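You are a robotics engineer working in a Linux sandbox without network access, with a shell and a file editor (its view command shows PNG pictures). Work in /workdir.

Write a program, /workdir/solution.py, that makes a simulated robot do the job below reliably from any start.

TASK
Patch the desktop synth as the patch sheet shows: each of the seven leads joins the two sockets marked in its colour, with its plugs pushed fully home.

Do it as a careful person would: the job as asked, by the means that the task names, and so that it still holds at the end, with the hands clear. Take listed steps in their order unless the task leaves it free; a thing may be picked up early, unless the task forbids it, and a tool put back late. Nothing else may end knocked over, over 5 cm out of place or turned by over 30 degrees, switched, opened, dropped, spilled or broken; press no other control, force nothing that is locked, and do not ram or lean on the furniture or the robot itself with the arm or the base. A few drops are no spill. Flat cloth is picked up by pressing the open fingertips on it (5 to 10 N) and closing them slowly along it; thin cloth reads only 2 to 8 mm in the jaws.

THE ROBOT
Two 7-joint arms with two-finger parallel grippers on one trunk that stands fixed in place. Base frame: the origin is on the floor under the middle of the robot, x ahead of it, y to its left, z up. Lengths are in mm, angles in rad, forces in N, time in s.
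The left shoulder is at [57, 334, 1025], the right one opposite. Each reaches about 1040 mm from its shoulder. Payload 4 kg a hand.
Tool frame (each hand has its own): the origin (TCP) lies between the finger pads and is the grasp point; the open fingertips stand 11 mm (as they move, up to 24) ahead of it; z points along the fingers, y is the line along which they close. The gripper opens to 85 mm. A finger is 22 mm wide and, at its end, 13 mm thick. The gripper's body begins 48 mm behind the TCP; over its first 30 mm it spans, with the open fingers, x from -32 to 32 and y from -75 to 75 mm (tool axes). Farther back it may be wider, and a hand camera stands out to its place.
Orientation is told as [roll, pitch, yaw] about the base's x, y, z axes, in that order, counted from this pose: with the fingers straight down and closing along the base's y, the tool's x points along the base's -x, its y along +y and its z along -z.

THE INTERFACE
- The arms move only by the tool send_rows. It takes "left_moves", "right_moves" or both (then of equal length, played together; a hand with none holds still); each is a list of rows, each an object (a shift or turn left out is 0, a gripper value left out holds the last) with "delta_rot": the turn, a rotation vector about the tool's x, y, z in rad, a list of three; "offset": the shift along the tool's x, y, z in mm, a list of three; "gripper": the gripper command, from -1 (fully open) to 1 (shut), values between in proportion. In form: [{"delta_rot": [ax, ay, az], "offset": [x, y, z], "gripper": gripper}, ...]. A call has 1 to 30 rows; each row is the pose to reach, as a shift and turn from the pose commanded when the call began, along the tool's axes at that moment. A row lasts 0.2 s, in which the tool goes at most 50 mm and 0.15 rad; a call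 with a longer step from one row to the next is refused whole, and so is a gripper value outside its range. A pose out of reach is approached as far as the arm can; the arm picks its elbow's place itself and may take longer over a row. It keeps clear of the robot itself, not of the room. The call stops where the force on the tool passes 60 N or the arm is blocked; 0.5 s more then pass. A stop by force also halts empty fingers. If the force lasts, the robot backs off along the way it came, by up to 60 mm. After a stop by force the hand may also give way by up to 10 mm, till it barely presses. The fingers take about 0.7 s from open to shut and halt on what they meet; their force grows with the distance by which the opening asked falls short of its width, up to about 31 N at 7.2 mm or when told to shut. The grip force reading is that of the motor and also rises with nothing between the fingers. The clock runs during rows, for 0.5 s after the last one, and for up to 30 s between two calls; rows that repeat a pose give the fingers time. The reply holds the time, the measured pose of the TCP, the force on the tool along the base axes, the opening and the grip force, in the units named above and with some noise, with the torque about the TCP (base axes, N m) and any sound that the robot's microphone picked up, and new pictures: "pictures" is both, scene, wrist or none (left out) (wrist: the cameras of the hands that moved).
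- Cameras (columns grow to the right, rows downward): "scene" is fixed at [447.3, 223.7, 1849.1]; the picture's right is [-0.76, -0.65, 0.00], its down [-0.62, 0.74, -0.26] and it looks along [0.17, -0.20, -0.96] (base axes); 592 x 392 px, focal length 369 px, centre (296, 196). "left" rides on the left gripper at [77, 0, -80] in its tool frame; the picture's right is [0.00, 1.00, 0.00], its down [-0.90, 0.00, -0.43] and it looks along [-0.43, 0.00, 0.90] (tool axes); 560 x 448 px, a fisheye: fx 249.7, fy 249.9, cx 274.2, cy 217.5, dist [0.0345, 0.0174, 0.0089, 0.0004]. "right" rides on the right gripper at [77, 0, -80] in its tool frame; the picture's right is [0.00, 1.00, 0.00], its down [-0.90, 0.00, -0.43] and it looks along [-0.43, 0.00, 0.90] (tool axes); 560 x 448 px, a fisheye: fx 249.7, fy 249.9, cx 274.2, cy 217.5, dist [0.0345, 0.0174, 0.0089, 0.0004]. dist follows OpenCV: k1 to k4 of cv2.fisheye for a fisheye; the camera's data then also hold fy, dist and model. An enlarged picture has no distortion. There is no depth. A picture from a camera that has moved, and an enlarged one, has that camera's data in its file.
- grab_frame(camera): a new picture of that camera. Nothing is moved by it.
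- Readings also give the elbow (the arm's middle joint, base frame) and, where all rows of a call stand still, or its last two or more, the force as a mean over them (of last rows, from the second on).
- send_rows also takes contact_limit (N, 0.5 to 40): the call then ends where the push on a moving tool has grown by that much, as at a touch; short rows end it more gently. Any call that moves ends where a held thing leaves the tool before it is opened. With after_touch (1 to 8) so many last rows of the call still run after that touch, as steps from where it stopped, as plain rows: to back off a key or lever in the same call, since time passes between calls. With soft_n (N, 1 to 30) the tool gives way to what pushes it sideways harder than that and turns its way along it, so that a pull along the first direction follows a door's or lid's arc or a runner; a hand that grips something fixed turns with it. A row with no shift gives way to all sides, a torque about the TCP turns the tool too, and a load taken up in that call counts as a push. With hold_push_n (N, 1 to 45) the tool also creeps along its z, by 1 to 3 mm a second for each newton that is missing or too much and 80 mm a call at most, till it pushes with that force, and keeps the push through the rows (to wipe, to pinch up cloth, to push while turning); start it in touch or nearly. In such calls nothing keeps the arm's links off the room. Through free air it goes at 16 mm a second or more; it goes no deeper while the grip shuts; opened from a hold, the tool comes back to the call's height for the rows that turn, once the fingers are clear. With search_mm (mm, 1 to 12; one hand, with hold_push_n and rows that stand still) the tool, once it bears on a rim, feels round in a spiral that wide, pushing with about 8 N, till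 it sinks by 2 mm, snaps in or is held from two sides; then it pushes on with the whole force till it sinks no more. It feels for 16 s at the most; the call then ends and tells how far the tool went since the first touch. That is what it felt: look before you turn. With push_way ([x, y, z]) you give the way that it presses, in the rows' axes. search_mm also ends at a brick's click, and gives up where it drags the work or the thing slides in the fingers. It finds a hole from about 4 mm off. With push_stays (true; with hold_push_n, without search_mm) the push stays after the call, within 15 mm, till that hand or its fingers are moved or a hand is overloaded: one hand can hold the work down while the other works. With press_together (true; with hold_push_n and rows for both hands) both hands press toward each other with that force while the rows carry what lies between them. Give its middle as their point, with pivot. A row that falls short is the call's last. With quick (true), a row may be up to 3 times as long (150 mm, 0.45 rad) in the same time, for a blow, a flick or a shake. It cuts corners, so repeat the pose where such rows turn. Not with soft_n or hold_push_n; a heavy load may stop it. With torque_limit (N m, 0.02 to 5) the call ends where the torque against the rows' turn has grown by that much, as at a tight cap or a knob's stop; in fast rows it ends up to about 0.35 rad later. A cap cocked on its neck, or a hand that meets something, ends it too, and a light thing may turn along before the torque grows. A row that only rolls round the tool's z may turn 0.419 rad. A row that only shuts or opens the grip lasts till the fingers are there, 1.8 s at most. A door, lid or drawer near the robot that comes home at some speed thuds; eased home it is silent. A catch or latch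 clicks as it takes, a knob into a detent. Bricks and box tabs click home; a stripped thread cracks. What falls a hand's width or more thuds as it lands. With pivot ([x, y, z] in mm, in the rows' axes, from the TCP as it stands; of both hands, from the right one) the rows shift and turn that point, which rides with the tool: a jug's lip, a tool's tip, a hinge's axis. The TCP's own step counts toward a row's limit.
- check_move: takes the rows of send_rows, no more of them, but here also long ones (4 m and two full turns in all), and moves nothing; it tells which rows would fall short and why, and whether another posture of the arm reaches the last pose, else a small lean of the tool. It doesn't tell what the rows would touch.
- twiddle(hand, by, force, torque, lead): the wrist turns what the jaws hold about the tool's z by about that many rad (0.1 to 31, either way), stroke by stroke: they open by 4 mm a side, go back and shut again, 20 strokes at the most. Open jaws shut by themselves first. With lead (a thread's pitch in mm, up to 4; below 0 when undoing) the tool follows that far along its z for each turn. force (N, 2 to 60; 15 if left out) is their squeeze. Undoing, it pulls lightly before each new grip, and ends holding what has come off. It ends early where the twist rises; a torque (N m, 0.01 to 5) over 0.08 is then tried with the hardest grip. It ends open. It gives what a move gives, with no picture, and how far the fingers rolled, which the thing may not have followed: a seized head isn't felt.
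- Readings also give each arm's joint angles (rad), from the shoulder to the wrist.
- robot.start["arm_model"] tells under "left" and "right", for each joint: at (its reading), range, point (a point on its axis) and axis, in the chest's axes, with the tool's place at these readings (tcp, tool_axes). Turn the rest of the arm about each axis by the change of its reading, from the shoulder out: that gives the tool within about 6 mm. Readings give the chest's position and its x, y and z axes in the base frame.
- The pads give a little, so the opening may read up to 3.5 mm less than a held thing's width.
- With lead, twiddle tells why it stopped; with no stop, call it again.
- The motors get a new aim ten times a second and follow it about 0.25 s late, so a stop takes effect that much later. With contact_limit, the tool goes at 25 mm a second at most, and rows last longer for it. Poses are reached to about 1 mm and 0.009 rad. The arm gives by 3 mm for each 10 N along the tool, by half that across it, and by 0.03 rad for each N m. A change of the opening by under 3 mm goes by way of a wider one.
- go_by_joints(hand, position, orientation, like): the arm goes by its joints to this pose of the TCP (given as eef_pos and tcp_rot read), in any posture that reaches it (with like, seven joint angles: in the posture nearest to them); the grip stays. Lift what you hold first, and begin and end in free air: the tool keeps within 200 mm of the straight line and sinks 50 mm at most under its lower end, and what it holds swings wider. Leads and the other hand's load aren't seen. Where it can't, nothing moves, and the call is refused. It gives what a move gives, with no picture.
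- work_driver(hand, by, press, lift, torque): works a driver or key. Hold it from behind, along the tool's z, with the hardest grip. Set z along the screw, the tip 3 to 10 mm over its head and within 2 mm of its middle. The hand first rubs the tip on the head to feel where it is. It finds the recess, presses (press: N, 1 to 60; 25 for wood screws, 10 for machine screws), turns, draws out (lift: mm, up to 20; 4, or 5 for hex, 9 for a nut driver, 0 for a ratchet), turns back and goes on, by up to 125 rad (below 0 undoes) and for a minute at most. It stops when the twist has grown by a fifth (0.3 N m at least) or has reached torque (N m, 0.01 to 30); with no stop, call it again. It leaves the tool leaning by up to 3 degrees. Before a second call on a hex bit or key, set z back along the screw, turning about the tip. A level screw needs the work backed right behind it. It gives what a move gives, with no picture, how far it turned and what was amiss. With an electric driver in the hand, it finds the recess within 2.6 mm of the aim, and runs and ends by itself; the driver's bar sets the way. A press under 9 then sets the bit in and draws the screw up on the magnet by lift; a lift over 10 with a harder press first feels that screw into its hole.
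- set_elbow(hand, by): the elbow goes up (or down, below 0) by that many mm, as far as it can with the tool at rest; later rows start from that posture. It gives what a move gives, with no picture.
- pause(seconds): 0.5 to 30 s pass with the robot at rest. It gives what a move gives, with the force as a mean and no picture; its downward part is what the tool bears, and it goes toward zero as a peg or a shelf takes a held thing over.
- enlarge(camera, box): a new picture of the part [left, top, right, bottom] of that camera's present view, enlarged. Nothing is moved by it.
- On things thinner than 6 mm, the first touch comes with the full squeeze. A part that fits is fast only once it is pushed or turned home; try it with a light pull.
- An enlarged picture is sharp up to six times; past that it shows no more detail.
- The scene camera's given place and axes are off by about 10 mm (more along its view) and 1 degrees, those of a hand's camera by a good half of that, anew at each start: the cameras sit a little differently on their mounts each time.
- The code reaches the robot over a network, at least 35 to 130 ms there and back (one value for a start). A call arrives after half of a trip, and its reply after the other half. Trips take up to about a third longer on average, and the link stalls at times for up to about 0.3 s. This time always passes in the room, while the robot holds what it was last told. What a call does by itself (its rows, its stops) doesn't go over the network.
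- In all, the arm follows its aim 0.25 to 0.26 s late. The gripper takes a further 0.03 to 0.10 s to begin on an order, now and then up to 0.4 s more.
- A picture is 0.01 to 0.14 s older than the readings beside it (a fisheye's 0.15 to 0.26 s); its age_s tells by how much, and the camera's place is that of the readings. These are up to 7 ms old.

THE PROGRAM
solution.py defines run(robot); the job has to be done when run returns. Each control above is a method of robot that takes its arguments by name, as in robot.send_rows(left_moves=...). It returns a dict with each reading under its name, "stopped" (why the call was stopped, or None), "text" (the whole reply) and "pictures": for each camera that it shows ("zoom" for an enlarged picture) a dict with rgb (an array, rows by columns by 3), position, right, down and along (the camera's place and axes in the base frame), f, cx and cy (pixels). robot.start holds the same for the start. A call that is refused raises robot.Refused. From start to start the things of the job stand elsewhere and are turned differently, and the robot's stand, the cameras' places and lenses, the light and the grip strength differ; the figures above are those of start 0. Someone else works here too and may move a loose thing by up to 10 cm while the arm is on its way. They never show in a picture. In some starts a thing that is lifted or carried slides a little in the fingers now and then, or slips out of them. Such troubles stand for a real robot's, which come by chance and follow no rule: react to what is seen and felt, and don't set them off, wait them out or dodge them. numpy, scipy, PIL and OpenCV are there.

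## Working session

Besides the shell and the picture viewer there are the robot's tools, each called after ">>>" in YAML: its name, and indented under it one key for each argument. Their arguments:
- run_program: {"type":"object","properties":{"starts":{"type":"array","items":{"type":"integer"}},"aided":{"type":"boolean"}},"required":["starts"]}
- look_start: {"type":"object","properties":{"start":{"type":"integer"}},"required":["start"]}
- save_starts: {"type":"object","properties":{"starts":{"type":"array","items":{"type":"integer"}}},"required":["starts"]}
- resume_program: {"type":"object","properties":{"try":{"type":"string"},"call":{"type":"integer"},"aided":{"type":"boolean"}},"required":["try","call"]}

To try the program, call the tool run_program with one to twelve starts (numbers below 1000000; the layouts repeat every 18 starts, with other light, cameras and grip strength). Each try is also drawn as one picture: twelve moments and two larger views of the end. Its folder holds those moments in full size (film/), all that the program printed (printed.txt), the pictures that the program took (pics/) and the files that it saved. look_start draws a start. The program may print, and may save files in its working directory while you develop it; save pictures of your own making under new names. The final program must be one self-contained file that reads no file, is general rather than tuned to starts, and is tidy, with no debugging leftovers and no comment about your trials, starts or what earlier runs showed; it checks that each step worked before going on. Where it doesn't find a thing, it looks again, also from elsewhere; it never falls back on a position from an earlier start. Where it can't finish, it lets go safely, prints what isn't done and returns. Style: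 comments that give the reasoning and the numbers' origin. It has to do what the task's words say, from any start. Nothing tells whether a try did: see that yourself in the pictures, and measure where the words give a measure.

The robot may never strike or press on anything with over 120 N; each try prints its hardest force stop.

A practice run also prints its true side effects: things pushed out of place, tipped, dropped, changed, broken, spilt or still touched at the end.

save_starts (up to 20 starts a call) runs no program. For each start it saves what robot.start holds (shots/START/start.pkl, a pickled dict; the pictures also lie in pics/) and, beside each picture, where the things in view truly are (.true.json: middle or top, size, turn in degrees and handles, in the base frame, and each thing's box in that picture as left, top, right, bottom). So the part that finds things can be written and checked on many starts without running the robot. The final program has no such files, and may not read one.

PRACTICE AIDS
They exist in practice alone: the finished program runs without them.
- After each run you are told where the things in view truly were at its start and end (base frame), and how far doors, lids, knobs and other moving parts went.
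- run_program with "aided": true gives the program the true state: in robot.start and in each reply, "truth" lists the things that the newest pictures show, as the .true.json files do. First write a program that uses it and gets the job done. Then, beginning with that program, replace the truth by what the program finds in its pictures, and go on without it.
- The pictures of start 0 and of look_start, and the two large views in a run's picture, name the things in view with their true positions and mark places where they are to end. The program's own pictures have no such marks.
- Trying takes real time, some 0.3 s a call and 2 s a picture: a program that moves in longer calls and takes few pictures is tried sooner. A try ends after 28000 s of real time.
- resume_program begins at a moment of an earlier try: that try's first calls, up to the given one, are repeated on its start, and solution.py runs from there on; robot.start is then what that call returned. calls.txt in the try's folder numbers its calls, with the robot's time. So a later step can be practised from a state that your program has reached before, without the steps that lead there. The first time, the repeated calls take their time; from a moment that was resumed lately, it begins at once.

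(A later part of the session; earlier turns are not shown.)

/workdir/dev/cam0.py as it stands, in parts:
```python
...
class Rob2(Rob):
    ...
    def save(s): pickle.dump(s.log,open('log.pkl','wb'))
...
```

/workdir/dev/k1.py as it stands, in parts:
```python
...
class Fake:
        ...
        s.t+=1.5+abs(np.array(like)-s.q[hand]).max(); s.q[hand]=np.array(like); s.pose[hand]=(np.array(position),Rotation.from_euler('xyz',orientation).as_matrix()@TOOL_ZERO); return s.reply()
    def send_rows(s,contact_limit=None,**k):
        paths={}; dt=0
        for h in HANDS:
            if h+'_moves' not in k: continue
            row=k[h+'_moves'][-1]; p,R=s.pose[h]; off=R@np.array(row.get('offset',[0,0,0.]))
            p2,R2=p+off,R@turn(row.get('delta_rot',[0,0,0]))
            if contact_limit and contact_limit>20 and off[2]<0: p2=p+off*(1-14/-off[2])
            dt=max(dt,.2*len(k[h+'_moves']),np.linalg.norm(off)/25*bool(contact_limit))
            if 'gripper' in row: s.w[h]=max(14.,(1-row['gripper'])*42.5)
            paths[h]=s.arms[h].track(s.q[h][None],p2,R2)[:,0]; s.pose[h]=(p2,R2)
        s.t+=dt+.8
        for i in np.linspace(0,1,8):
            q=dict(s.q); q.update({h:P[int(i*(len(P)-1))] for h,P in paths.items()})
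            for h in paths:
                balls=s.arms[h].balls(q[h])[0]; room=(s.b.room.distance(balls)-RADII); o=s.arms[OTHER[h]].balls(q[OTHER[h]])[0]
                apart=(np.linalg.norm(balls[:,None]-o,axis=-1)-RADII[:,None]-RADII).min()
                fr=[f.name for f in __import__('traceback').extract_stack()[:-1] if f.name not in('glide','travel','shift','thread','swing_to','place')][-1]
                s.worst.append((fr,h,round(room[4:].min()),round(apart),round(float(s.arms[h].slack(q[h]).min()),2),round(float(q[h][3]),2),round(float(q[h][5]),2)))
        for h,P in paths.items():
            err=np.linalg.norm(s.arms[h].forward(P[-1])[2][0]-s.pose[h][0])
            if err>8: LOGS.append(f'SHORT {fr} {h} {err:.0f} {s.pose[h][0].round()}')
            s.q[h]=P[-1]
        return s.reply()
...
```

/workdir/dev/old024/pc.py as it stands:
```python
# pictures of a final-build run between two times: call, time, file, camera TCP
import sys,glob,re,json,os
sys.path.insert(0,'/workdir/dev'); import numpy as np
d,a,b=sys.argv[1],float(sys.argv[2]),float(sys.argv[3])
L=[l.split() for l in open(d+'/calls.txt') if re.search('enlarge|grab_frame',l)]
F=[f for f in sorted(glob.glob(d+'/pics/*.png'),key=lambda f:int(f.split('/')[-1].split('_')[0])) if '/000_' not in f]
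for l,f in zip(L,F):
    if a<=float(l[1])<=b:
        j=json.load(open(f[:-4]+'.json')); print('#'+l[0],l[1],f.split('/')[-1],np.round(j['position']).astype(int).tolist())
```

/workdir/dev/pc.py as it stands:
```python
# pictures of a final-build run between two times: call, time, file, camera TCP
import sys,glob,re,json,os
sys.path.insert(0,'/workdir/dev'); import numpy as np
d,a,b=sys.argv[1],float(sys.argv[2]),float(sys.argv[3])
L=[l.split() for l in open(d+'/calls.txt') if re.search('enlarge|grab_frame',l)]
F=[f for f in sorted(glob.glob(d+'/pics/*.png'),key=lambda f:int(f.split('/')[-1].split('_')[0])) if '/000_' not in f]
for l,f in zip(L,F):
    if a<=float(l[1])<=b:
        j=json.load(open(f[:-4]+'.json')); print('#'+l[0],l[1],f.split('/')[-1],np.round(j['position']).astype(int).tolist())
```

View /workdir/v/a.png

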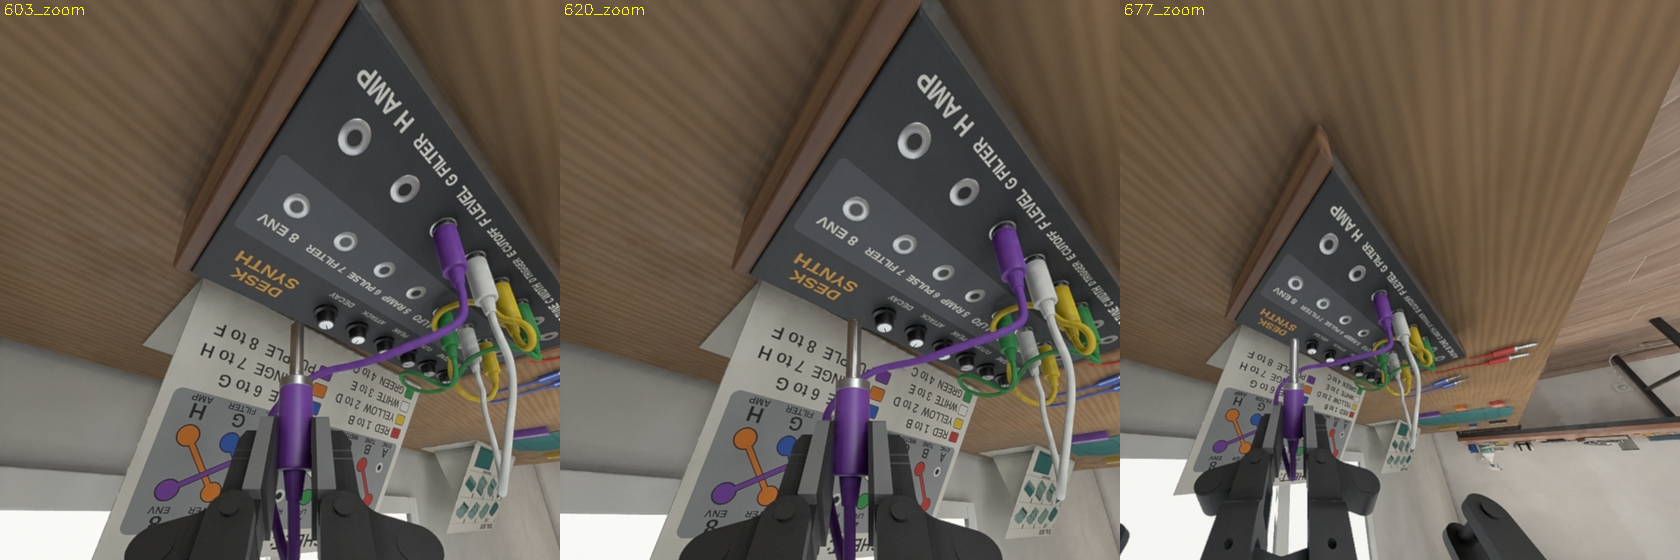

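```bash
cd /workdir; for s in 301 319 355; do echo == $s; awk '/LEAD purple/{f=1} f' runs/025_start$s/log.txt | grep -E "hanging|moved|stereo|in hand|entered|rings|synth check|INJECT|pushed|TROUBLE" | cut -c1-200 | head -32 | tail -24; done
```

```text
== 301
  hanging left [617.2, -14.1, 944.4] [-0.157, -0.059, -0.986] 0.81 1.29 
  hanging left [617.5, -19.2, 940.4] [-0.158, -0.037, -0.987] 0.82 1.31 
  hanging left [616.5, -22.0, 938.9] [-0.145, -0.022, -0.989] 0.74 1.24 
  stereo 1.3 0.43
  hanging left [618.4, -26.3, 936.0] [-0.143, -0.017, -0.99] 0.68 1.18 
  moved [0.5, -1.0, -1.7] bow -0.07
  rings [[0.55, 0.522], [0.336, 1.095], [0.308, 0.523], [0.311, 0.606], [0.277, 0.339], [0.231, 0.387], [0.226, 0.45]] [1.0, 0.853, 0.336, 0.0]
  in hand left [18.3, -0.0, 39.4] 38 -> [([0.291, -0.012, -0.366], 0.55), ([0.303, -0.099, -0.351], 0.62), ([0.318, -0.069, -0.375], 0.55), ([0.336, -0.15, -0.371], 0.55), ([1.7, 3.8, -0.2], 0.6)] 1 
  entered 0 0 [0.1, -1.8, 20.9] [0.2, 1.7, 3.1] -1.5
  pushed left purple 1.1 [0.7, 1.9, 11.8] snap True pitch 38 heading -45
  rings [[0.634, 0.413], [0.552, 0.364], [0.46, 0.341], [0.484, 0.333], [0.405, 0.333]] [1.0, 0.0]
  in hand right [17.0, 0.0, 39.4] 38 -> [([1.5, -3.0, 0.1], 0.84), ([-1.5, 1.8, 0.0], 0.87), ([1.6, -3.1, 0.1], 0.84), ([1.6, -3.2, 0.0], 0.84), ([1.6, -3.2, 0.0], 0.84)] 0 
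INJECT 3 right
  entered -8 0 [-3.6, -4.9, 28.1] [0.2, 0.2, 0.2] -0.6
  entered 8 0 [6.7, 5.2, 27.9] [-0.3, -0.7, 0.9] -0.6
  synth check right 0.45 6 [0.291, 0.507, 0.0, 0.0] 0.6
TROUBLE purple the purple plug did not go into its socket t 1118.1
  rings [[0.919, 0.653], [0.827, 0.494], [0.781, 0.378], [0.724, 0.521], [0.658, 0.438]] [0.999, 0.0]
  in hand right [16.6, 0.1, 41.1] 38 -> [([-0.312, -1.3, 0.044], 0.82), ([-0.29, -1.376, 0.041], 0.82), ([-0.288, -1.383, 0.041], 0.82), ([-0.279, -1.408, 0.039], 0.82), ([2.8, 0.6, 0.2], 0.76)] 2 
  entered 0 0 [1.1, -0.5, 28.1] [-1.8, 0.0, 1.2] -0.6
  entered -3.5 0 [-3.1, -2.7, 28.1] [0.8, -0.1, 1.1] -0.6
  entered 3.5 0 [4.2, 2.5, 27.3] [0.2, 0.7, 0.4] -0.6
  entered 0 -3 [1.7, -1.6, 27.4] [0.8, 0.7, 0.2] -0.6
  entered 0 3 [-1.5, 1.8, 26.4] [0.3, -0.1, 1.2] -0.6
== 319
  moved [-0.477, 0.203, -0.564] bow -0.02
  hanging left [615.8, -22.2, 940.6] [-0.131, -0.044, -0.99] 0.89 1.39 
  hanging left [615.8, -20.1, 941.6] [-0.129, -0.061, -0.99] 0.93 1.43 
  hanging left [617.0, -21.8, 940.3] [-0.138, -0.042, -0.99] 0.83 1.33 
  stereo -1.1 0.47
  hanging left [616.7, -20.6, 942.0] [-0.134, -0.035, -0.99] 0.74 1.24 
  moved [-1.412, 0.49, 0.711] bow -0.05
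  rings [[1.9, -0.6], [2.1, -0.5], [2.1, -1.4], [2.1, -1.7], [1.5, -1.1], [1.6, -1.5], [1.6, -1.8]] [0.952, 0.894, 0.467, 0.0]
  in hand left [16.9, -0.0, 37.0] 38 -> [([-1.9, 3.4, 0.4], 0.72), ([-1.6, 1.3, 0.5], 0.72), ([-1.9, 3.4, 0.4], 0.72), ([-0.5, 1.7, 0.4], 0.8), ([0.7, 2.7, 0.4], 0.73)] 3 
  entered 0 0 [1.3, -0.5, 29.2] [-0.9, -0.6, 0.7] 0.6
  entered -3.5 0 [-2.9, 3.4, 18.7] [-0.5, 0.4, 2.5] 0.6
  pushed left purple 0 [-0.6, 1.9, 15.3] snap True pitch 38 heading -45
  rings [[0.328, -0.288], [0.281, -0.189], [0.213, -0.094], [0.349, -0.265], [0.313, -0.153]] [0.994, 0.0]
  in hand right [16.1, 0.0, 37.6] 38 -> [([0.78, -1.389, 0.539], 0.97), ([0.718, -1.341, 0.536], 0.97), ([1.0, -2.0, 0.6], 0.97), ([1.0, -2.0, 0.6], 0.88), ([1.1, -2.1, 0.6], 0.88)] 1 
INJECT 3 right
  entered -8 0 [-7.0, -6.6, 29.2] [-0.3, 0.5, 1.5] 0.1
  entered 8 0 [5.7, 5.3, 29.1] [0.2, 0.2, 0.9] 0.1
  synth check right 0.42 7 [0.754, 0.211, 0.0, -0.002] 1.1
TROUBLE purple the purple plug did not go into its socket t 970.5
  rings [[0.06, 0.386], [-0.007, 0.416], [-0.059, 0.49], [0.026, 0.39], [-0.005, 0.454]] [0.999, 0.0]
  in hand right [16.1, 0.5, 38.2] 38 -> [([1.1, -2.4, 0.1], 0.81), ([-5.0, 7.4, -0.7], 0.67), ([0.43, -1.172, 0.076], 0.89), ([1.1, -2.4, 0.1], 0.81), ([0.413, -1.241, 0.073], 0.89)] 2 
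  entered 0 0 [-0.0, 0.4, 17.9] [-0.2, 0.9, 3.1] 0.1
  pushed right purple 0 [-2.6, -0.6, 16.4] snap True pitch 38 heading 44
  synth check right 0.49 8 [0.275, 0.313, 0.0, 0.001] 0.6
== 355
  moved [-0.426, -1.142, -0.042] bow -0.01
  hanging left [617.7, -19.8, 941.6] [-0.117, -0.083, -0.99] 0.89 1.39 
  hanging left [617.7, -20.1, 942.0] [-0.116, -0.072, -0.991] 0.95 1.45 
  hanging left [616.2, -19.0, 945.2] [-0.133, -0.038, -0.99] 0.78 1.28 
  stereo 1.7 0.49
  hanging left [619.3, -20.3, 943.2] [-0.136, -0.041, -0.99] 0.89 1.39 
  moved [-1.7, 1.7, -0.6] bow -0.05
  rings [[0.684, -0.495], [1.058, -1.029], [1.429, -1.324], [1.8, -1.7], [0.604, -1.222], [0.9, -1.6], [1.3, -2.0]] [0.83, 0.778, 0.336, 0.0]
  in hand left [19.3, -0.0, 36.8] 38 -> [([0.873, 0.893, 0.564], 0.9), ([1.6, -2.7, 0.5], 0.67), ([1.6, -2.6, 0.5], 0.67), ([0.89, 0.847, 0.567], 0.9), ([0.895, 0.844, 0.567], 0.9)] 4 
  entered 0 0 [0.3, 0.9, 30.6] [0.5, 0.2, 0.8] 0.6
  entered -3.5 0 [-2.2, 3.0, 19.6] [-2.1, 2.4, 3.5] 0.6
  pushed left purple 0.5 [-0.7, 1.6, 15.5] snap True pitch 38 heading -45
  rings [[0.613, -0.273], [0.736, -0.113], [0.939, 0.152], [0.938, -0.414], [1.09, -0.171]] [0.986, 0.0]
  in hand right [16.2, 0.0, 38.8] 38 -> [([1.1, -3.1, 0.4], 0.93), ([-2.8, 4.0, 0.4], 0.68), ([1.1, -3.2, 0.4], 0.86), ([1.1, -3.2, 0.4], 0.86), ([1.1, -3.2, 0.4], 0.86)] 0 
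INJECT 3 right
  entered -8 0 [-6.9, -1.6, 27.6] [-1.2, -0.5, 0.5] 0.7
  entered 8 0 [5.6, 6.3, 27.7] [-0.6, -0.2, -0.3] 0.7
  synth check right 0.45 6 [-1.081, 0.504, 0.0, 0.007] 2.2
TROUBLE purple the purple plug did not go into its socket t 1093.0
  rings [[-0.235, 0.291], [-0.0, 0.394], [0.266, 0.544], [0.007, 0.028], [0.262, 0.114]] [0.995, 0.0]
  in hand right [15.5, 0.5, 40.0] 38 -> [([0.301, -1.287, -0.007], 0.9), ([-2.5, 4.6, 0.0], 0.73), ([0.4, -1.5, -0.0], 0.87), ([0.4, -1.6, -0.0], 0.87), ([0.4, -1.6, -0.0], 0.87)] 0 
  entered 0 0 [1.9, 2.6, 18.2] [2.5, 1.5, 0.6] 0.7
  pushed right purple 0 [-3.1, -1.0, 14.2] snap True pitch 38 heading 44
  synth check right 0.43 8 [-0.52, 0.497, 0.0, 0.008] 1.7
```

```bash
cd /workdir; awk '/LEAD purple/{f=1} f' runs/025_start301/log.txt | grep -v -E "^   (grasp|swivel|step)|enlarge|pause" | sed -E 's/ q\[[^]]*\] e\[[^]]*\]//g; s/stopped in row ([0-9]+) \((left|right) hand\).*/STOP\1/; s/send_rows//' | cut -c1-200 | sed -n 12,75p; python dev/pc.py runs/025_start301 985 1100
```

```text
#496  t=985.1  | l [588.3, 93.3, 885.2] F[-0.4, 0.4, 0.5] w36.2
#497  t=987.8  | l [588.5, 95.7, 785.5] F[-0.6, 0.5, -1.0] w36.2
#498  t=988.6  | l [587.7, 93.2, 788.1] F[-0.5, -0.1, 1.0] w36.2
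#499  t=990.1 {'contact_limit': 8} | l [587.2, 92.9, 764.7] F[1.0, 0.2, -1.4] w36.2
#500  t=991.4  | l [587.2, 92.9, 764.9] F[0.4, 0.4, -0.1] w14.1
#501  t=996.9 {'contact_limit': 5} | l [590.2, 94.1, 886.5] F[-0.5, -0.3, -0.3] w14.1
#502  t=1001.1  | l [577.5, 128.8, 1089.7] F[-0.2, 0.9, -0.2] w14.1
#503  t=1002.8  | l [577.1, 85.9, 1159.8] F[-0.8, 0.4, -0.5] w14.1
#504 go_by_joints t=1006.7  | r [670.1, -118.0, 1113.1] F[-1.2, 1.0, 0.4] w84.5
   cand 0 [587.6, -5.6, 942.8] [-0.087, 0.08, -0.993] 1.0 0.98
   cand 0 [593.4, 59.4, 957.1] [-0.457, -0.446, -0.77] 0.49 0.34
   cand 0 [606.0, 9.1, 1018.0] [-0.537, -0.782, -0.317] 0.46 0.22
  hanging right [587.6, -5.6, 942.8] [-0.087, 0.08, -0.993] 0.98 1.48 
   cand 0 [587.5, -4.2, 941.6] [-0.086, 0.072, -0.994] 1.0 1.0
   cand 0 [587.5, -4.3, 941.6] [-0.086, 0.073, -0.994] 0.55 1.0
  hanging right [587.5, -4.2, 941.6] [-0.086, 0.072, -0.994] 1.0 1.5 
#509  t=1013.4  | r [536.4, -78.1, 1034.7] F[0.2, -0.3, 0.5] w56.2
   cand 0 [589.2, -1.8, 940.1] [-0.09, 0.044, -0.995] 1.0 0.97
   cand 0 [589.2, -1.8, 940.1] [-0.09, 0.044, -0.995] 0.55 0.97
  hanging right [589.2, -1.8, 940.1] [-0.09, 0.044, -0.995] 0.97 1.47 
  stereo 1.8 -0.57
   heading 22 -0.02 0.0
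#511  t=1016.4  | r [580.9, -11.2, 954.8] F[0.0, -0.9, 0.0] w56.2
   cand 0 [589.6, 0.3, 938.1] [-0.087, 0.045, -0.995] 1.0 0.85
   cand 0 [589.6, 0.3, 938.2] [-0.087, 0.045, -0.995] 0.55 0.85
  hanging right [589.6, 0.3, 938.2] [-0.087, 0.045, -0.995] 0.85 1.35 
   cand 0 [589.1, -0.9, 939.4] [-0.089, 0.044, -0.995] 1.0 0.92
   cand 0 [589.1, -0.9, 939.4] [-0.089, 0.044, -0.995] 0.55 0.92
  hanging right [589.1, -0.9, 939.4] [-0.089, 0.044, -0.995] 0.92 1.41 
  moved [1.2, 0.6, -2.1] bow -0.02
#515  t=1021.2  | r [580.9, -12.0, 955.3] F[-0.9, 0.4, -0.3] w13.9
#516  t=1030.1 {'contact_limit': 8} | l [589.6, 19.6, 968.7] F[0.2, -0.3, 0.5] w14.1 | r [579.6, -76.3, 1145.0] F[0.5, 0.5, -0.7] w13.9
#517  t=1031.5  | l [590.6, 20.1, 969.0] F[0.5, 0.3, -1.2] w85.1
#518  t=1033.2  | l [570.7, 49.6, 1019.7] F[-0.3, 1.5, 0.0] w85.1
#519 go_by_joints t=1042.5  | l [670.1, 117.8, 1113.2] F[0.6, -0.8, 0.2] w85.1
   cand 0 [617.2, -14.1, 944.4] [-0.157, -0.059, -0.986] 1.0 0.81
  hanging left [617.2, -14.1, 944.4] [-0.157, -0.059, -0.986] 0.81 1.29 
   cand 0 [617.5, -19.2, 940.4] [-0.158, -0.037, -0.987] 1.0 0.81
   cand 0 [617.5, -19.2, 940.4] [-0.158, -0.037, -0.987] 0.55 0.82
  hanging left [617.5, -19.2, 940.4] [-0.158, -0.037, -0.987] 0.82 1.31 
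#524  t=1048.5  | l [564.1, 51.8, 1034.6] F[0.6, -0.5, -0.3] w56.1
   cand 0 [616.5, -22.0, 938.9] [-0.145, -0.022, -0.989] 1.0 0.74
   cand 0 [616.5, -22.0, 938.9] [-0.145, -0.022, -0.989] 0.55 0.74
  hanging left [616.5, -22.0, 938.9] [-0.145, -0.022, -0.989] 0.74 1.24 
  stereo 1.3 0.43
   heading 22 -0.07 0.0
#526  t=1052.1  | l [612.9, -16.5, 952.6] F[-0.1, 0.2, 0.1] w56.1
   cand 0 [618.4, -26.3, 936.0] [-0.143, -0.017, -0.99] 1.0 0.68
   cand 0 [618.4, -26.3, 936.0] [-0.143, -0.017, -0.99] 0.55 0.68
  hanging left [618.4, -26.3, 936.0] [-0.143, -0.017, -0.99] 0.68 1.18 
  moved [0.5, -1.0, -1.7] bow -0.07
#528  t=1054.6  | l [612.8, -16.2, 952.9] F[-0.5, -0.7, 0.9] w14.3
#529  t=1057.8  | l [612.4, -143.5, 976.6] F[0.2, -0.1, -0.6] w14.3 | r [621.5, -283.5, 976.4] F[0.7, -0.8, 0.2] w13.9
#530  t=1062.7 {'contact_limit': 5} | l [694.7, -200.7, 947.6] F[0.1, 0.9, 0.4] w14.3 | r [677.8, -334.6, 946.1] F[-0.1, 1.0, 0.0] w13.9
  rings [[0.55, 0.522], [0.336, 1.095], [0.308, 0.523], [0.311, 0.606], [0.277, 0.339], [0.231, 0.387], [0.226, 0.45]] [1.0, 0.853, 0.336, 0.0]
  in hand left [18.3, -0.0, 39.4] 38 -> [([0.291, -0.012, -0.366], 0.55), ([0.303, -0.099, -0.351], 0.62), ([0.318, -0.069, -0.375], 0.55), ([0.336, -0.15, -0.371], 0.55), ([1.7, 3.8, -0.2], 0.6)] 1 
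#532  t=1067.7 {'contact_limit': 8} | l [694.6, -202.4, 872.7] F[-0.1, 0.2, 0.5] w14.3
#533  t=1069.9 {'contact_limit': 7} | l [695.3, -203.0, 858.3] F[0.2, 1.7, 3.1] w14.3
   sunk [0.1, -1.8, 20.9] [0.2, 1.7, 3.1]
  entered 0 0 [0.1, -1.8, 20.9] [0.2, 1.7, 3.1] -1.5
#534  t=1071.0  | l [695.5, -203.3, 857.4] F[-0.3, 1.7, 6.4] w14.3
#535  t=1072.0  | l [695.6, -203.4, 855.0] F[-1.1, 1.8, 7.4] w14.3
#536  t=1073.0  | l [694.9, -202.8, 851.2] F[0.0, 0.6, 7.6] w14.3
#537  t=1074.0  | l [695.1, -202.9, 851.1] F[-2.9, 2.2, 10.4] w14.3
#506 1008.4 560_zoom.png [604, -206, 1130]
#508 1010.8 562_zoom.png [604, -206, 1130]
#510 1013.5 564_zoom.png [471, -166, 1051]
#512 1016.6 566_zoom.png [516, -99, 973]
#514 1019.3 568_zoom.png [515, -99, 973]
#521 1044.4 576_zoom.png [606, 207, 1129]
#523 1046.1 578_zoom.png [606, 207, 1129]
#525 1048.6 580_zoom.png [500, 141, 1049]
#527 1052.2 582_zoom.png [549, 71, 975]
#531 1062.8 586_zoom.png [617, -122, 962]
#548 1097.5 603_zoom.png [667, -366, 962]
```

```bash
cd /workdir; python dev/pc.py runs/025_start319 950 975; python dev/pc.py runs/025_start355 1070 1098; ls dev/t3*.py dev/t4*.py; sed -n 1,233p dev/p4_plug.py | grep -n "def \|^[A-Z_, ]* = " ; cat dev/dbg.py | head -50
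```

```text
#470 952.7 522_zoom.png [670, -370, 960]
#481 970.5 533_zoom.png [669, -372, 961]
#484 973.1 536_zoom.png [671, -372, 960]
#542 1074.2 597_zoom.png [668, -368, 960]
#554 1093.1 610_zoom.png [668, -373, 963]
#557 1095.6 613_zoom.png [668, -371, 963]
dev/t3.py
dev/t30.py
dev/t31.py
dev/t32.py
dev/t33.py
dev/t34.py
dev/t35.py
dev/t36.py
dev/t37.py
dev/t38.py
dev/t4.py
dev/t40.py
dev/t41.py
dev/t42.py
dev/t43.py
dev/t44.py
dev/t45.py
dev/t46.py
dev/t47.py
dev/t48.py
dev/t49.py
5:WOOD = np.array([0.22, 0.26])
6:TINTS = {"red": ((0.55, 0.03), (1.4, 0.0)), "yellow": ((0.12, 0.70), (0.2, 2.2)),
10:COLOURS = [name for name in TINTS if name != "wood"]
13:def chroma(rgb):
18:def colour_cast(view, desk_points):
23:def tint_gaps(tint):
33:def colour_map(view, colour):
53:TIP, COLLAR, BARREL, RELIEF = 30.0, -4.0, -36.0, -46.0
54:MIDDLE = (COLLAR + BARREL) / 2
55:PIN_RADIUS, BARREL_RADIUS = 3.1, 7.0
59:    def __init__(self, at, way, score=0.0):
62:    def point(self, s):
65:    def box(self, margin):
68:    def moved(self, R, shift=0.0):
71:    def pointed(self, way):
76:def across(eye, at, way):
82:def plug_pattern(colour):
99:def pattern_scores(view, colour, middles, ways):
107:def find_plugs(view, colour, origin, normal, ways, allowed=None, depths=(0.0,)):
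150:def plug_edges(eye, at, way):
175:def behind_fingers(eye, pose, points):
186:def soften(misses):
190:def fit_plug(view, guess, prior, hidden=None):
196:    def pose(x):
199:    def edge_misses(x):
225:def white_way_round(view, plug):
227:    def lying_flat(at, way):


# ======================= dev only =======================
import pickle as _pk, time as _tm, traceback as _tb
np.set_printoptions(suppress=True, linewidth=220, precision=1)
_LOG = open('log.txt', 'w')
def log(*a):
    print(*a, file=_LOG); _LOG.flush()
class Spy:
    def __init__(s, robot):
        s.r = robot; s.start = robot.start; s.Refused = robot.Refused; s.n = 0; s.calls = []; s.truth = []
    def __getattr__(s, name):
        f = getattr(s.r, name)
        def call(**kw):
            s.n += 1
            try: r = f(**kw)
            except s.Refused as e:
                log('#%d %s REFUSED %s' % (s.n, name, e)); raise
            if 'truth' in r: s.truth = r['truth']
            s.calls.append((s.n, name, kw, {k: v for k, v in r.items() if k != 'pictures'}))
            hs = [h for h in HANDS if h + '_moves' in kw or kw.get('hand') == h]
            opt = {k: v for k, v in kw.items() if not k.endswith('_moves') and k not in ('position', 'orientation', 'like', 'hand')}
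            line = '#%d %s t=%s %s' % (s.n, name, r.get('time', ''), opt or '')
            for h in hs:
                if h + '_eef_pos' in r:
                    line += ' | %s %s F%s w%s q%s e%s' % (h[0], r[h + '_eef_pos'], r[h + '_wrist_force'], r[h + '_width'], [round(a, 2) for a in r[h + '_joint angles']], [int(a) for a in r[h + '_elbow']])
            known = ('time', 'left', 'right', 'chest')
            extra = [l for l in r.get('text', '').split('\n') if not l.startswith(known) and name not in ('enlarge', 'grab_frame')]
            if name == 'check_move': extra = [r['text']]
            log(line, *extra)
            return r
        return call
def P3(v, n=1): return np.round(np.asarray(v, float), n if np.abs(v).max() > 1.5 else 3).tolist()
def truth(b, colour):
    return ' '.join('T%s/%s' % ([int(k) for k in t['centre']], t.get('tilt')) for t in b.robot.truth if t['name'] == colour + ' synth plug')
```

```bash
cd /workdir; python - <<'E'
from PIL import Image
fs=['runs/025_start301/pics/603_zoom.png','runs/025_start301/pics/620_zoom.png','runs/025_start319/pics/536_zoom.png','runs/025_start355/pics/613_zoom.png']
ims=[Image.open(f) for f in fs]; print([i.size for i in ims])
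W,H=ims[0].size
out=Image.new('RGB',(4*420,900))
for k,i in enumerate(ims):
    s=i.size[0]/560
    out.paste(i.crop((int(226*s),int(260*s),int(366*s),int(560*s))).resize((420,900),Image.LANCZOS),(k*420,0))
out.save('v/a.png')
E
sed -n 50,233p dev/p4_plug.py
```

```text
[(560, 560), (560, 560), (560, 560), (560, 560)]

# A plug along its axis, from the shoulder that meets the socket: the pin's tip, and where the
# metal collar, the barrel and the conical strain relief end.
TIP, COLLAR, BARREL, RELIEF = 30.0, -4.0, -36.0, -46.0
MIDDLE = (COLLAR + BARREL) / 2
PIN_RADIUS, BARREL_RADIUS = 3.1, 7.0


class Plug:
    def __init__(self, at, way, score=0.0):
        self.at, self.way, self.score = np.array(at, float), unit(way), score

    def point(self, s):
        return self.at + np.multiply.outer(s, self.way)

    def box(self, margin):
        return np.concatenate([corners(self.point(s), margin, margin, margin) for s in (TIP, RELIEF)])

    def moved(self, R, shift=0.0):
        return Plug(R @ self.at + shift, R @ self.way, self.score)

    def pointed(self, way):
        """The plug turned to this direction about the middle of its barrel."""
        return Plug(self.point(MIDDLE) - MIDDLE * unit(way), way, self.score)


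def across(eye, at, way):
    """Unit vectors square to a plug: sideways in the picture, and toward the camera."""
    side = unit(np.cross(way, eye - at))
    return side, np.cross(side, way)


def plug_pattern(colour):
    """Sample points (along, sideways, toward the camera) with weights: the barrel and the start
    of the cable have the colour; what lies beside them and ahead of the barrel has not."""
    rows = []
    for along, sideways, radius, weight in (
            (np.arange(-34, -5, 4.0), (-5.2, -2, 2, 5.2), BARREL_RADIUS, 0.8),
            ((-40, -44, -49, -54), (-1, 1), 2.5, 0.2),
            (np.arange(-34, -5, 4.0), (-9.5, 9.5), 0, -0.7),
            ((-43, -47, -51), (-6.5, 6.5), 0, -0.35),
            ((4, 8, 12, 18), (-6, 6), 0, -0.35),
            ((36, 39, 42) if colour == "white" else (-2, 8, 12), (-1.5, 1.5), 7 if colour != "white" else 0, -0.3)):
        cells = list(itertools.product(along, sideways))
        rows += [(s, t, np.sqrt(max(radius ** 2 - t * t, 0)) if s < 0 else 0, weight / len(cells))
                 for s, t in cells]
    return np.array(rows)[:, :3], np.array(rows)[:, 3]


def pattern_scores(view, colour, middles, ways):
    """How well plugs with these barrel middles and directions match, up to 1."""
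    local, weights = plug_pattern(colour)
    local = local - [MIDDLE, 0, 0]
    axes = np.stack([ways, *across(view.at, middles, ways)], 1)
    return view.sample(colour_map(view, colour), middles[:, None] + local @ axes) @ weights


def find_plugs(view, colour, origin, normal, ways, allowed=None, depths=(0.0,)):
    """Plugs of one colour, best first. Their barrels are looked for in the plane through `origin`
    (or `depths` off it), pointing one of the `ways`; `allowed` tells which places may hold one."""
    share = colour_map(view, colour)
    scale = view.f[0] / np.linalg.norm(origin - view.at)           # pixels to the mm
    thick = ndimage.distance_transform_edt(cv2.GaussianBlur(share, (0, 0), 0.8 * scale) > 0.45)
    rows, cols = np.nonzero(thick[::2, ::2] > 2.0 * scale)
    thick, rays = thick[2 * rows, 2 * cols], view.rays(2 * np.column_stack([cols, rows]))
    reach = (origin - view.at) @ normal / (rays @ normal)
    places, thick = view.at + rays * reach[:, None], thick * reach / view.f[0]
    keep = (reach > 0) & (thick > 3.4) & (thick < 13)             # wider than a cable, no broad thing
    if allowed is not None:
        keep &= allowed(places)
    places, thick, plugs = places[keep], thick[keep], []
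    first, second = np.linalg.svd([normal])[2][1:]
    for _ in range(60):
        if not len(places):
            break
        seed = places[abs(thick - BARREL_RADIUS).argmin()]
        far = np.linalg.norm(places - seed, axis=1) > 11
        places, thick = places[far], thick[far]
        middle, options = seed, np.array(ways)
        for step, shifts in ((4.0, depths), (1.6, (0.0,)), (0.7, (0.0,))):
            middles = np.array([middle + step * (a * first + b * second) + c * unit(middle - view.at)
                                for a in range(-2, 3) for b in range(-2, 3) for c in shifts])
            scores = pattern_scores(view, colour, np.repeat(middles, len(options), 0),
                                    np.tile(options, (len(middles), 1)))
            off_plane = np.repeat(abs((middles - origin) @ normal), len(options))
            i, j = divmod((scores - 0.001 * off_plane).argmax(), len(options))     # ties go to the plane
            middle, way = middles[i], options[j]
            options = np.array([turn(k * step * 0.015 * normal) @ way for k in range(-2, 3)])
            if scores.max() < 0.2:
                break
        plugs.append(Plug(middle - way * MIDDLE, way, scores.max()))
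    best = []
    for plug in sorted(plugs, key=lambda plug: -plug.score):
        barrel = view.project(plug.point([-32, -20, -8]))[:, None]
        if plug.score > 0.35 and all(np.linalg.norm(barrel - view.project(
                other.point(np.arange(RELIEF, 0, 4))), axis=-1).min() > 8 * scale for other in best):
            best.append(plug)
    return best


def plug_edges(eye, at, way):
    """A plug's edges as seen from `eye`: rows of points, and the direction across each edge."""
    side, toward = across(eye, at, way)
    sight, gap = unit(eye - at), (eye - at) @ toward
    steps, points, normals = np.linspace(0, 1, 7)[:, None], [], []
    for a, b, radius in ((-34, -27, BARREL_RADIUS), (-25, -18, BARREL_RADIUS), (-14, -11, BARREL_RADIUS),
                         (-10, -8, BARREL_RADIUS), (-7, -5, BARREL_RADIUS), (7, 16, PIN_RADIUS),
                         (17, 26, PIN_RADIUS), (-45, -41, 3.25 + 0.55 * steps)):
        lean = np.mean(radius) / max(gap, 20)
        for sign in (-1, 1):
            rim = radius * (sign * np.sqrt(1 - lean ** 2) * side + lean * toward)
            points.append(at + (a + (b - a) * steps) * way + rim)
            normals.append(sign * side)
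    along = unit(way - sight * (sight @ way))
    # The barrel's end is told by its outline beside the relief: the far rim if seen from behind.
    rear = np.sign((eye - at) @ way - BARREL) * toward
    for s, radius, depth, angles in (
            (COLLAR, BARREL_RADIUS, toward, (steps - 0.5) * 1.4),
            (BARREL, BARREL_RADIUS, rear, np.sign(steps - 0.45) * 0.8 + (steps - 0.5) * 0.3),
            (TIP - PIN_RADIUS, PIN_RADIUS, along, (steps - 0.5) * 1.4)):
        points.append(at + s * way + radius * (np.sin(angles) * side + np.cos(angles) * depth))
        normals.append(along)
    return np.array(points), np.array(normals)


def behind_fingers(eye, pose, points):
    """Which points the closed fingers of a hand at `pose` hide or shade, seen from `eye`."""
    p, R = pose
    eye, rays = (eye - p) @ R, (points - eye) @ R + 1e-9
    hidden = False
    for finger in ([[-12, 6.3, -60], [12, 21, 24]], [[-12, -21, -60], [12, -6.3, 24]]):
        shares = np.sort([(corner - eye) / rays for corner in finger], axis=0)
        hidden = hidden | (shares[0].max(-1) < np.minimum(shares[1].min(-1), 1))
    return hidden


def soften(misses):
    return np.sign(misses) * np.sqrt(np.log1p(misses ** 2))


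def fit_plug(view, guess, prior, hidden=None):
    """Refine a plug's pose on its edges. `prior(at, way)` gives further misses, each divided by its
    spread; `hidden(points)` tells what cannot be seen. The score is the share of the edges that fit."""
    first, second = np.linalg.svd([guess.way])[2][1:]
    image = view.rgb.astype(np.float32)

    def pose(x):
        return guess.at + x[:3], unit(guess.way + (x[3] * first + x[4] * second) / 30)

    def edge_misses(x):
        uv = view.project(plug_edges(view.at, *pose(x))[0]).mean(1)
        return np.sum(uv * direction, 1) - wanted

    x = np.zeros(5)
    for reach in (2.2, 1.2, 0.7, 0.5):
        offsets = np.arange(-2 * reach - 0.6, 2 * reach + 0.61, 0.1)
        points, normals = plug_edges(view.at, *pose(x))
        strips = points[:, :, None] + offsets[:, None] * normals[:, None, None]
        profile = view.sample(image, strips.reshape(-1, len(offsets), 3)).reshape(strips.shape).mean(1)
        slope = np.linalg.norm(ndimage.gaussian_filter1d(profile, 2.0, axis=1, order=1, mode="nearest"), axis=-1)
        peak = np.clip((slope * np.exp(-0.5 * (offsets / reach) ** 2)).argmax(1), 3, len(offsets) - 4)
        near = peak[:, None] + np.arange(-3, 4)
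        power = np.take_along_axis(slope, near, 1)
        share = power - power.min(1, keepdims=True) + 1e-6
        middle = view.project(points).mean(1)
        step = view.project(points + normals[:, None]).mean(1) - middle
        direction = step / np.sum(step ** 2, 1, keepdims=True)             # pixels to mm across the edge
        wanted = np.sum(middle * direction, 1) + np.sum(offsets[near] * share, 1) / share.sum(1)
        shown = view.sees(points).all(1) & (True if hidden is None else hidden(points).mean(1) < 0.2)
        weight = np.clip(power.max(1) / 4, 0, 1) * shown
        wide = max(1.5, 5 * reach - 2)     # an edge that is far off is another thing's and counts little
        x = least_squares(lambda x: np.r_[prior(*pose(x)), wide * soften(weight * edge_misses(x) / 0.1 / wide)], x).x
    return Plug(*pose(x), np.sum(np.sqrt(weight) * (abs(edge_misses(x)) < 0.24)) / max(shown.sum(), 7))


def white_way_round(view, plug):
    """A bright pin has the colour of a white cable, so only the edges tell which way such a plug lies."""
    def lying_flat(at, way):
        return np.array([at[2] - plug.at[2], way[2] / 0.02])

    turned = Plug(plug.point(BARREL), -plug.way, plug.score)
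    return max(plug, turned, key=lambda guess: fit_plug(view, guess, lying_flat).score)
```

View /workdir/v/a.png

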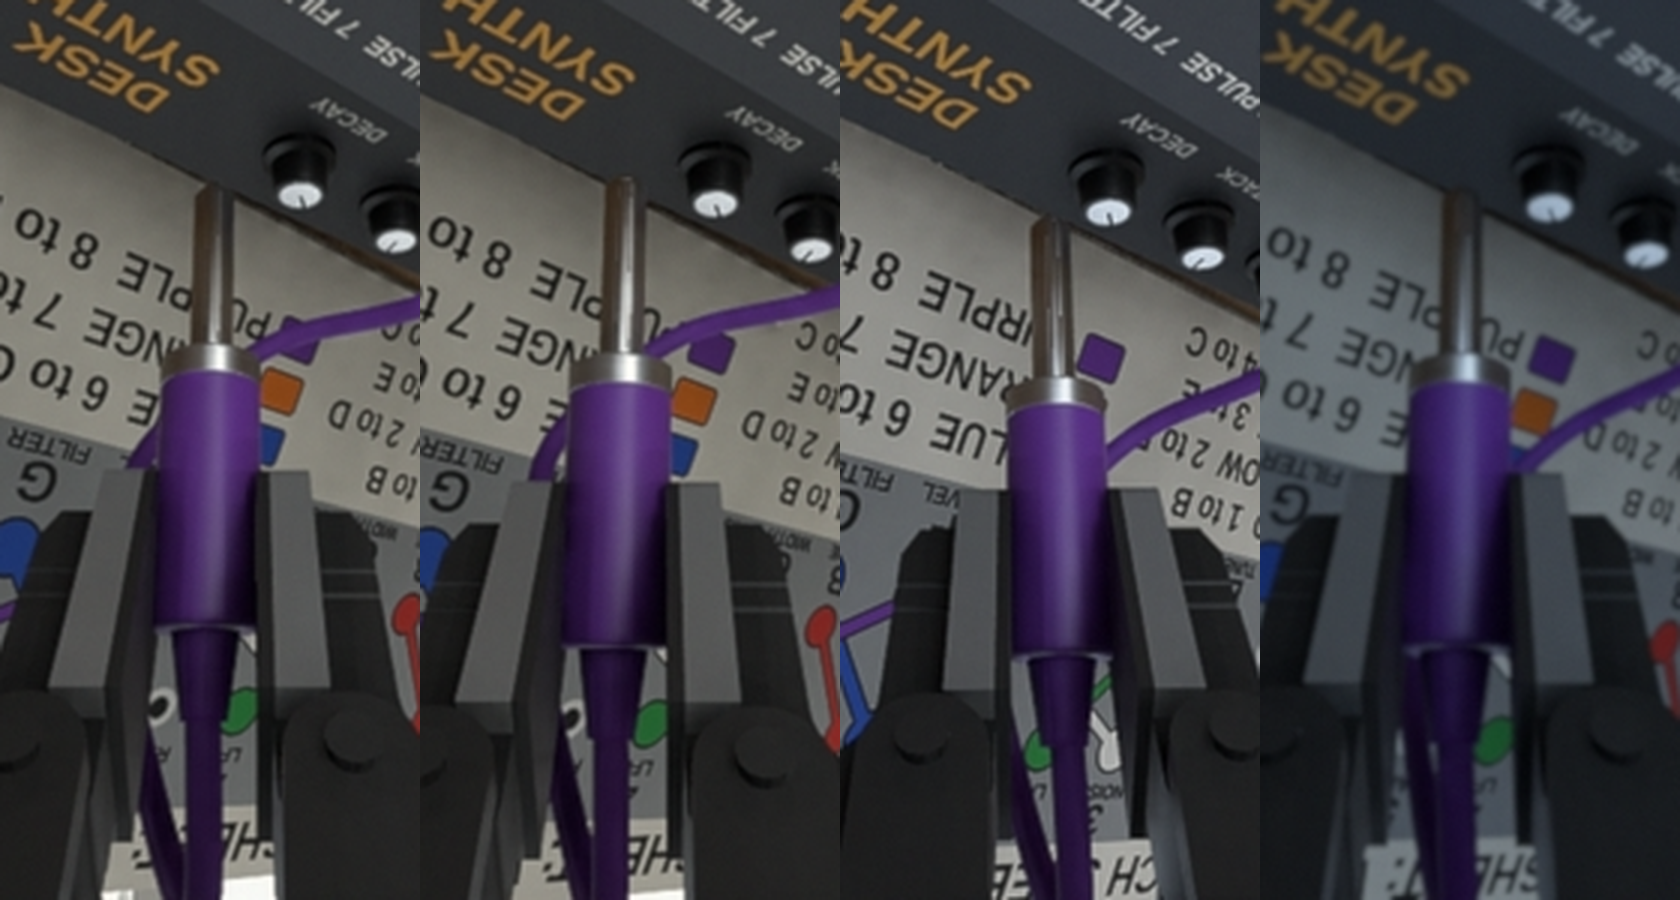

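```bash
cd /workdir; sed -n 1,60p dev/t49.py; sed -n 1,75p dev/p3_view.py
```

```text
exec(open('/workdir/dev/tl.py').read())
D=[o for o in pickle.load(open('/workdir/dev/ins3.pkl','rb')) if 'e' in o]
for o in D:
    t=o['touches'][-1]; dz=[(30-(t['rel'][2]+s['p'][2]-t['p'][2]),s['F'][2]) for s in o['steps']]
    k=[i for i,(d,f) in enumerate(dz) if f>7.5][0]
    o['d9']=dz[k][0]-0.35*(dz[k][1]-8)
d0=np.median([o['d9'] for o in D]); print(d0,np.percentile([o['d9'] for o in D],[1,5,25,75,95,99]))
T=np.array([[o['slide'][0]-(o['d9']-d0),o['e'][0]+o['slide'][1]] for o in D])
def ev(name,f,verbose=False):
    E=np.array([f(o) for o in D]); r=T-E
    print('%-28s along %.2f %.2f n>3.5: %d | dist %.2f %.2f n>3: %d n>4.5: %d'%(name,r[:,0].mean(),r[:,0].std(),(abs(r[:,0])>3.5).sum(),r[:,1].mean(),r[:,1].std(),(abs(r[:,1])>3).sum(),(abs(r[:,1])>4.5).sum()))
    if verbose:
        for o,x,t in zip(D,r,T):
            if abs(x[0])>3.5 or abs(x[1])>4: print('   ',o['run'],o['lead'],o['n'],'true',t,'err',x,o['fits']); print(o['multi'][:,2:].T)
ev('now',lambda o:o['slide'][:2]-[0,1])
def rule(pm,pa,pd,sh,b,starts=range(7),mn=0.5):
    def f(o):
        m=o['multi'][list(starts)]; s=m[:,5]+pm*m[:,6]*(o['lead']!='white' or W)-pa*abs(m[:,2])-pd*np.maximum(m[:,3],0)
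        x=m[s.argmax()]
        if x[5]<mn: return np.array([0,-1.])
        d=sh*min(x[3],1)+b
        return np.array([x[2]+(d-x[3])*-RAY,d])
    return f
for RAY in (0,0.3,0.55):
  W=1; ev('ray %s'%RAY,rule(.3,.02,.02,.6,.5))
RAY=0.3
for W in (0,1):
  for pm in (0,.15,.3):
    for pa in (0,.015,.03): ev('W%d pm%s pa%s'%(W,pm,pa),rule(pm,pa,.02,.6,.5))
W=1
for pd in (0,.02,.05): ev('pd%s'%pd,rule(.15,.015,pd,.6,.5))
for sh,b in ((.5,.3),(.6,.7),(.7,1),(.8,1.3)): ev('sh%s'%sh,rule(.15,.015,.02,sh,b))
for st in ((1,3,5),(0,2,4,6),(2,3,4,5),(1,2,3,4,5,6),(2,3,4,5,6)): ev('st%s'%(st,),rule(.15,.015,.02,.6,.5,st))
ev('final',rule(.15,.015,.02,.6,.5),True)
print('-----')
def rule2(sh,b,clip):
    def f(o):
        m=o['multi'][2:6]; s=m[:,5]+.3*m[:,6]-.02*abs(m[:,2])-.02*np.maximum(m[:,3],0)
        x=m[s.argmax()]
        if x[5]<.5: return np.array([0,-1.])
        d=sh*min(x[3],clip)+b
        return np.array([x[2]-(d-x[3])*.6,d])
    return f
for a in ((.6,.5,1),(.6,.5,99),(.55,.5,99),(.5,.3,99),(.6,.7,99)): ev(str(a),rule2(*a))
# --------------------------------------------------------------------------- pictures

# A hand camera's nominal place and axes (columns: right, down, along) in the tool frame.
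CAMERA_AT = np.array([77.0, 0.0, -80.0])
CAMERA_AXES = np.array([[0, -0.9024, -0.4309], [1, 0, 0], [0, -0.4309, 0.9024]])


class Mount:
    """What has been learnt about one camera: how it really sits, and its colour cast."""

    def __init__(self):
        self.error = np.zeros(6)           # shift (mm) and turn (1/100 rad) in the camera's axes
        self.cast = np.zeros(2)            # what a grey thing reads in `chroma`


class View:
    """One picture with its camera; pixel middles are at whole numbers."""

    def __init__(self, data, mount):
        self.rgb, self.mount, self.colours = data["rgb"], mount, {}
        self.given_at = np.asarray(data["position"], float)
        self.given_axes = Rotation.from_matrix(
            np.column_stack([data["right"], data["down"], data["along"]])).as_matrix()
        self.f = np.array([data["f"], data.get("fy", data["f"])])
        self.centre = np.array([data["cx"], data["cy"]]) - 0.5
        self.dist = data.get("dist")
        self.update()

    def update(self):
        self.at = self.given_at + self.given_axes @ self.mount.error[:3]
        self.axes = self.given_axes @ turn(self.mount.error[3:] / 100)

    def tool_pose(self):
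        R = self.given_axes @ Rotation.from_matrix(CAMERA_AXES).as_matrix().T
        return self.given_at - R @ CAMERA_AT, R

    def project(self, P):
        d = (np.asarray(P, float) - self.at) @ self.axes
        if self.dist is None:
            return self.centre + self.f * d[..., :2] / np.maximum(d[..., 2:], 1e-3)
        angle = np.arctan2(np.hypot(d[..., :1], d[..., 1:2]), d[..., 2:])
        bent = angle * (1 + sum(k * angle ** (2 * i + 2) for i, k in enumerate(self.dist)))
        return self.centre + self.f * bent * unit(d[..., :2])

    def rays(self, uv):
        """Lines of sight of an enlarged (undistorted) picture."""
        xy = (np.asarray(uv, float) - self.centre) / self.f
        return unit(np.concatenate([xy, np.ones_like(xy[..., :1])], -1)) @ self.axes.T

    def on_level(self, uv, z):
        d = self.rays(uv)
        return self.at + d * (z - self.at[2]) / d[..., 2:]

    def sees(self, P, border=2):
        uv = self.project(P)
        return np.all((uv > border) & (uv < np.array(self.rgb.shape[1::-1]) - 1 - border), -1)

    def sample(self, image, P):
        """Values of `image` (laid out like the picture) at a 2-D array of points."""
        uv = np.clip(self.project(P), -10, 1e4).astype(np.float32)
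        return cv2.remap(image, uv[..., 0], uv[..., 1], cv2.INTER_LINEAR)

    def log_grey(self):
        return np.log(self.rgb.astype(np.float32).mean(-1) + 12)


def level_grid(x0, x1, y0, y1, z, step):
    x, y = np.meshgrid(np.arange(x0, x1, step), np.arange(y0, y1, step), indexing="ij")
    return np.stack([x, y, np.full_like(x, z, dtype=float)], -1)


def camera_pose(target, distance, R, above=0.0):
    """TCP from which the camera has `target` that far away, `above` rad over its axis."""
    sight = R @ CAMERA_AXES @ [0, -np.sin(above), np.cos(above)]
    return np.asarray(target, float) - distance * sight - R @ CAMERA_AT
```

```bash
cd /workdir; cat dev/tl.py | head -20; cat > dev/t50.py <<'E'
import json,sys,numpy as np,cv2
from PIL import Image
def load(f):
    j=json.load(open(f[:-4]+'.json')); return np.array(Image.open(f).convert('RGB')),j
a,ja=load('runs/025_start301/pics/620_zoom.png'); b,jb=load('runs/025_start301/pics/677_zoom.png')
print({k:v for k,v in ja.items()}); print({k:v for k,v in jb.items()})
def K(j): return np.array([[j['f'],0,j['cx']-.5],[0,j.get('fy',j['f']),j['cy']-.5],[0,0,1]])
def A(j): return np.column_stack([j['right'],j['down'],j['along']])
H=K(ja)@A(ja).T@A(jb)@np.linalg.inv(K(jb))
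w=cv2.warpPerspective(b,H,(560,560),flags=cv2.INTER_CUBIC)
o=np.hstack([cv2.resize(x[260:560,226:366],None,fx=3,fy=3,interpolation=cv2.INTER_CUBIC) for x in (a,w)])
Image.fromarray(o).save('v/a.png')
E
python dev/t50.py
```

```text
import json,pickle,sys,glob,time,os
for f in ('p1_base','p2_arm','p3_view','p4_plug','p4b_sheet'):
    if os.path.exists(f'/workdir/dev/{f}.py'): exec(open(f'/workdir/dev/{f}.py').read())
np.set_printoptions(suppress=True,linewidth=200,precision=2)
def load(path,err=None,cast=None):
    d=json.load(open(path+'.json')); d['rgb']=cv2.imread(path+'.png')[...,::-1].copy(); m=Mount()
    if err is not None: m.error=np.array(err)
    if cast is not None: m.cast=np.array(cast)
    return View(d,m)
def show(name,im): cv2.imwrite(f'/workdir/v/{name}.png',np.clip(im,0,255).astype(np.uint8)[...,::-1] if im.ndim==3 else np.clip(im,0,255).astype(np.uint8))
def tri(vs,uvs):
    rs=[(v.at,v.rays(uv)) for v,uv in zip(vs,uvs)]
    M=sum(np.eye(3)-np.outer(d,d) for o,d in rs); b=sum((np.eye(3)-np.outer(d,d))@o for o,d in rs); return np.linalg.solve(M,b)
def draw(view,plugs,sc=1,label=True):
    im=cv2.resize(view.rgb,None,fx=sc,fy=sc,interpolation=cv2.INTER_CUBIC); im=(255*(im/255.)**.8).astype(np.uint8)
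    for p in plugs:
        pts,_=plug_edges(view.at,p.at,p.way)
        for u in ((view.project(pts.reshape(-1,3))+.5)*sc-.5)[::1 if sc>1 else 2]:
            if 0<=u[0]<im.shape[1]-1 and 0<=u[1]<im.shape[0]-1: im[int(round(u[1])),int(round(u[0]))]=(0,255,255)
        u=(view.project(p.point(TIP))*sc).astype(int)
{'position': [666.9, -368.8, 964.0], 'right': [-0.6965, 0.7176, 0.0008], 'down': [0.3197, 0.3094, 0.8955], 'along': [0.6424, 0.624, -0.4449], 'f': 306.0, 'cx': 309.2, 'cy': 369.5, 'age_s': 0.251}
{'position': [667.1, -369.1, 966.3], 'right': [-0.6977, 0.7163, 0.0022], 'down': [0.3219, 0.3108, 0.8943], 'along': [0.6399, 0.6247, -0.4475], 'f': 175.5, 'cx': 183.5, 'cy': 376.2, 'age_s': 0.234}
```

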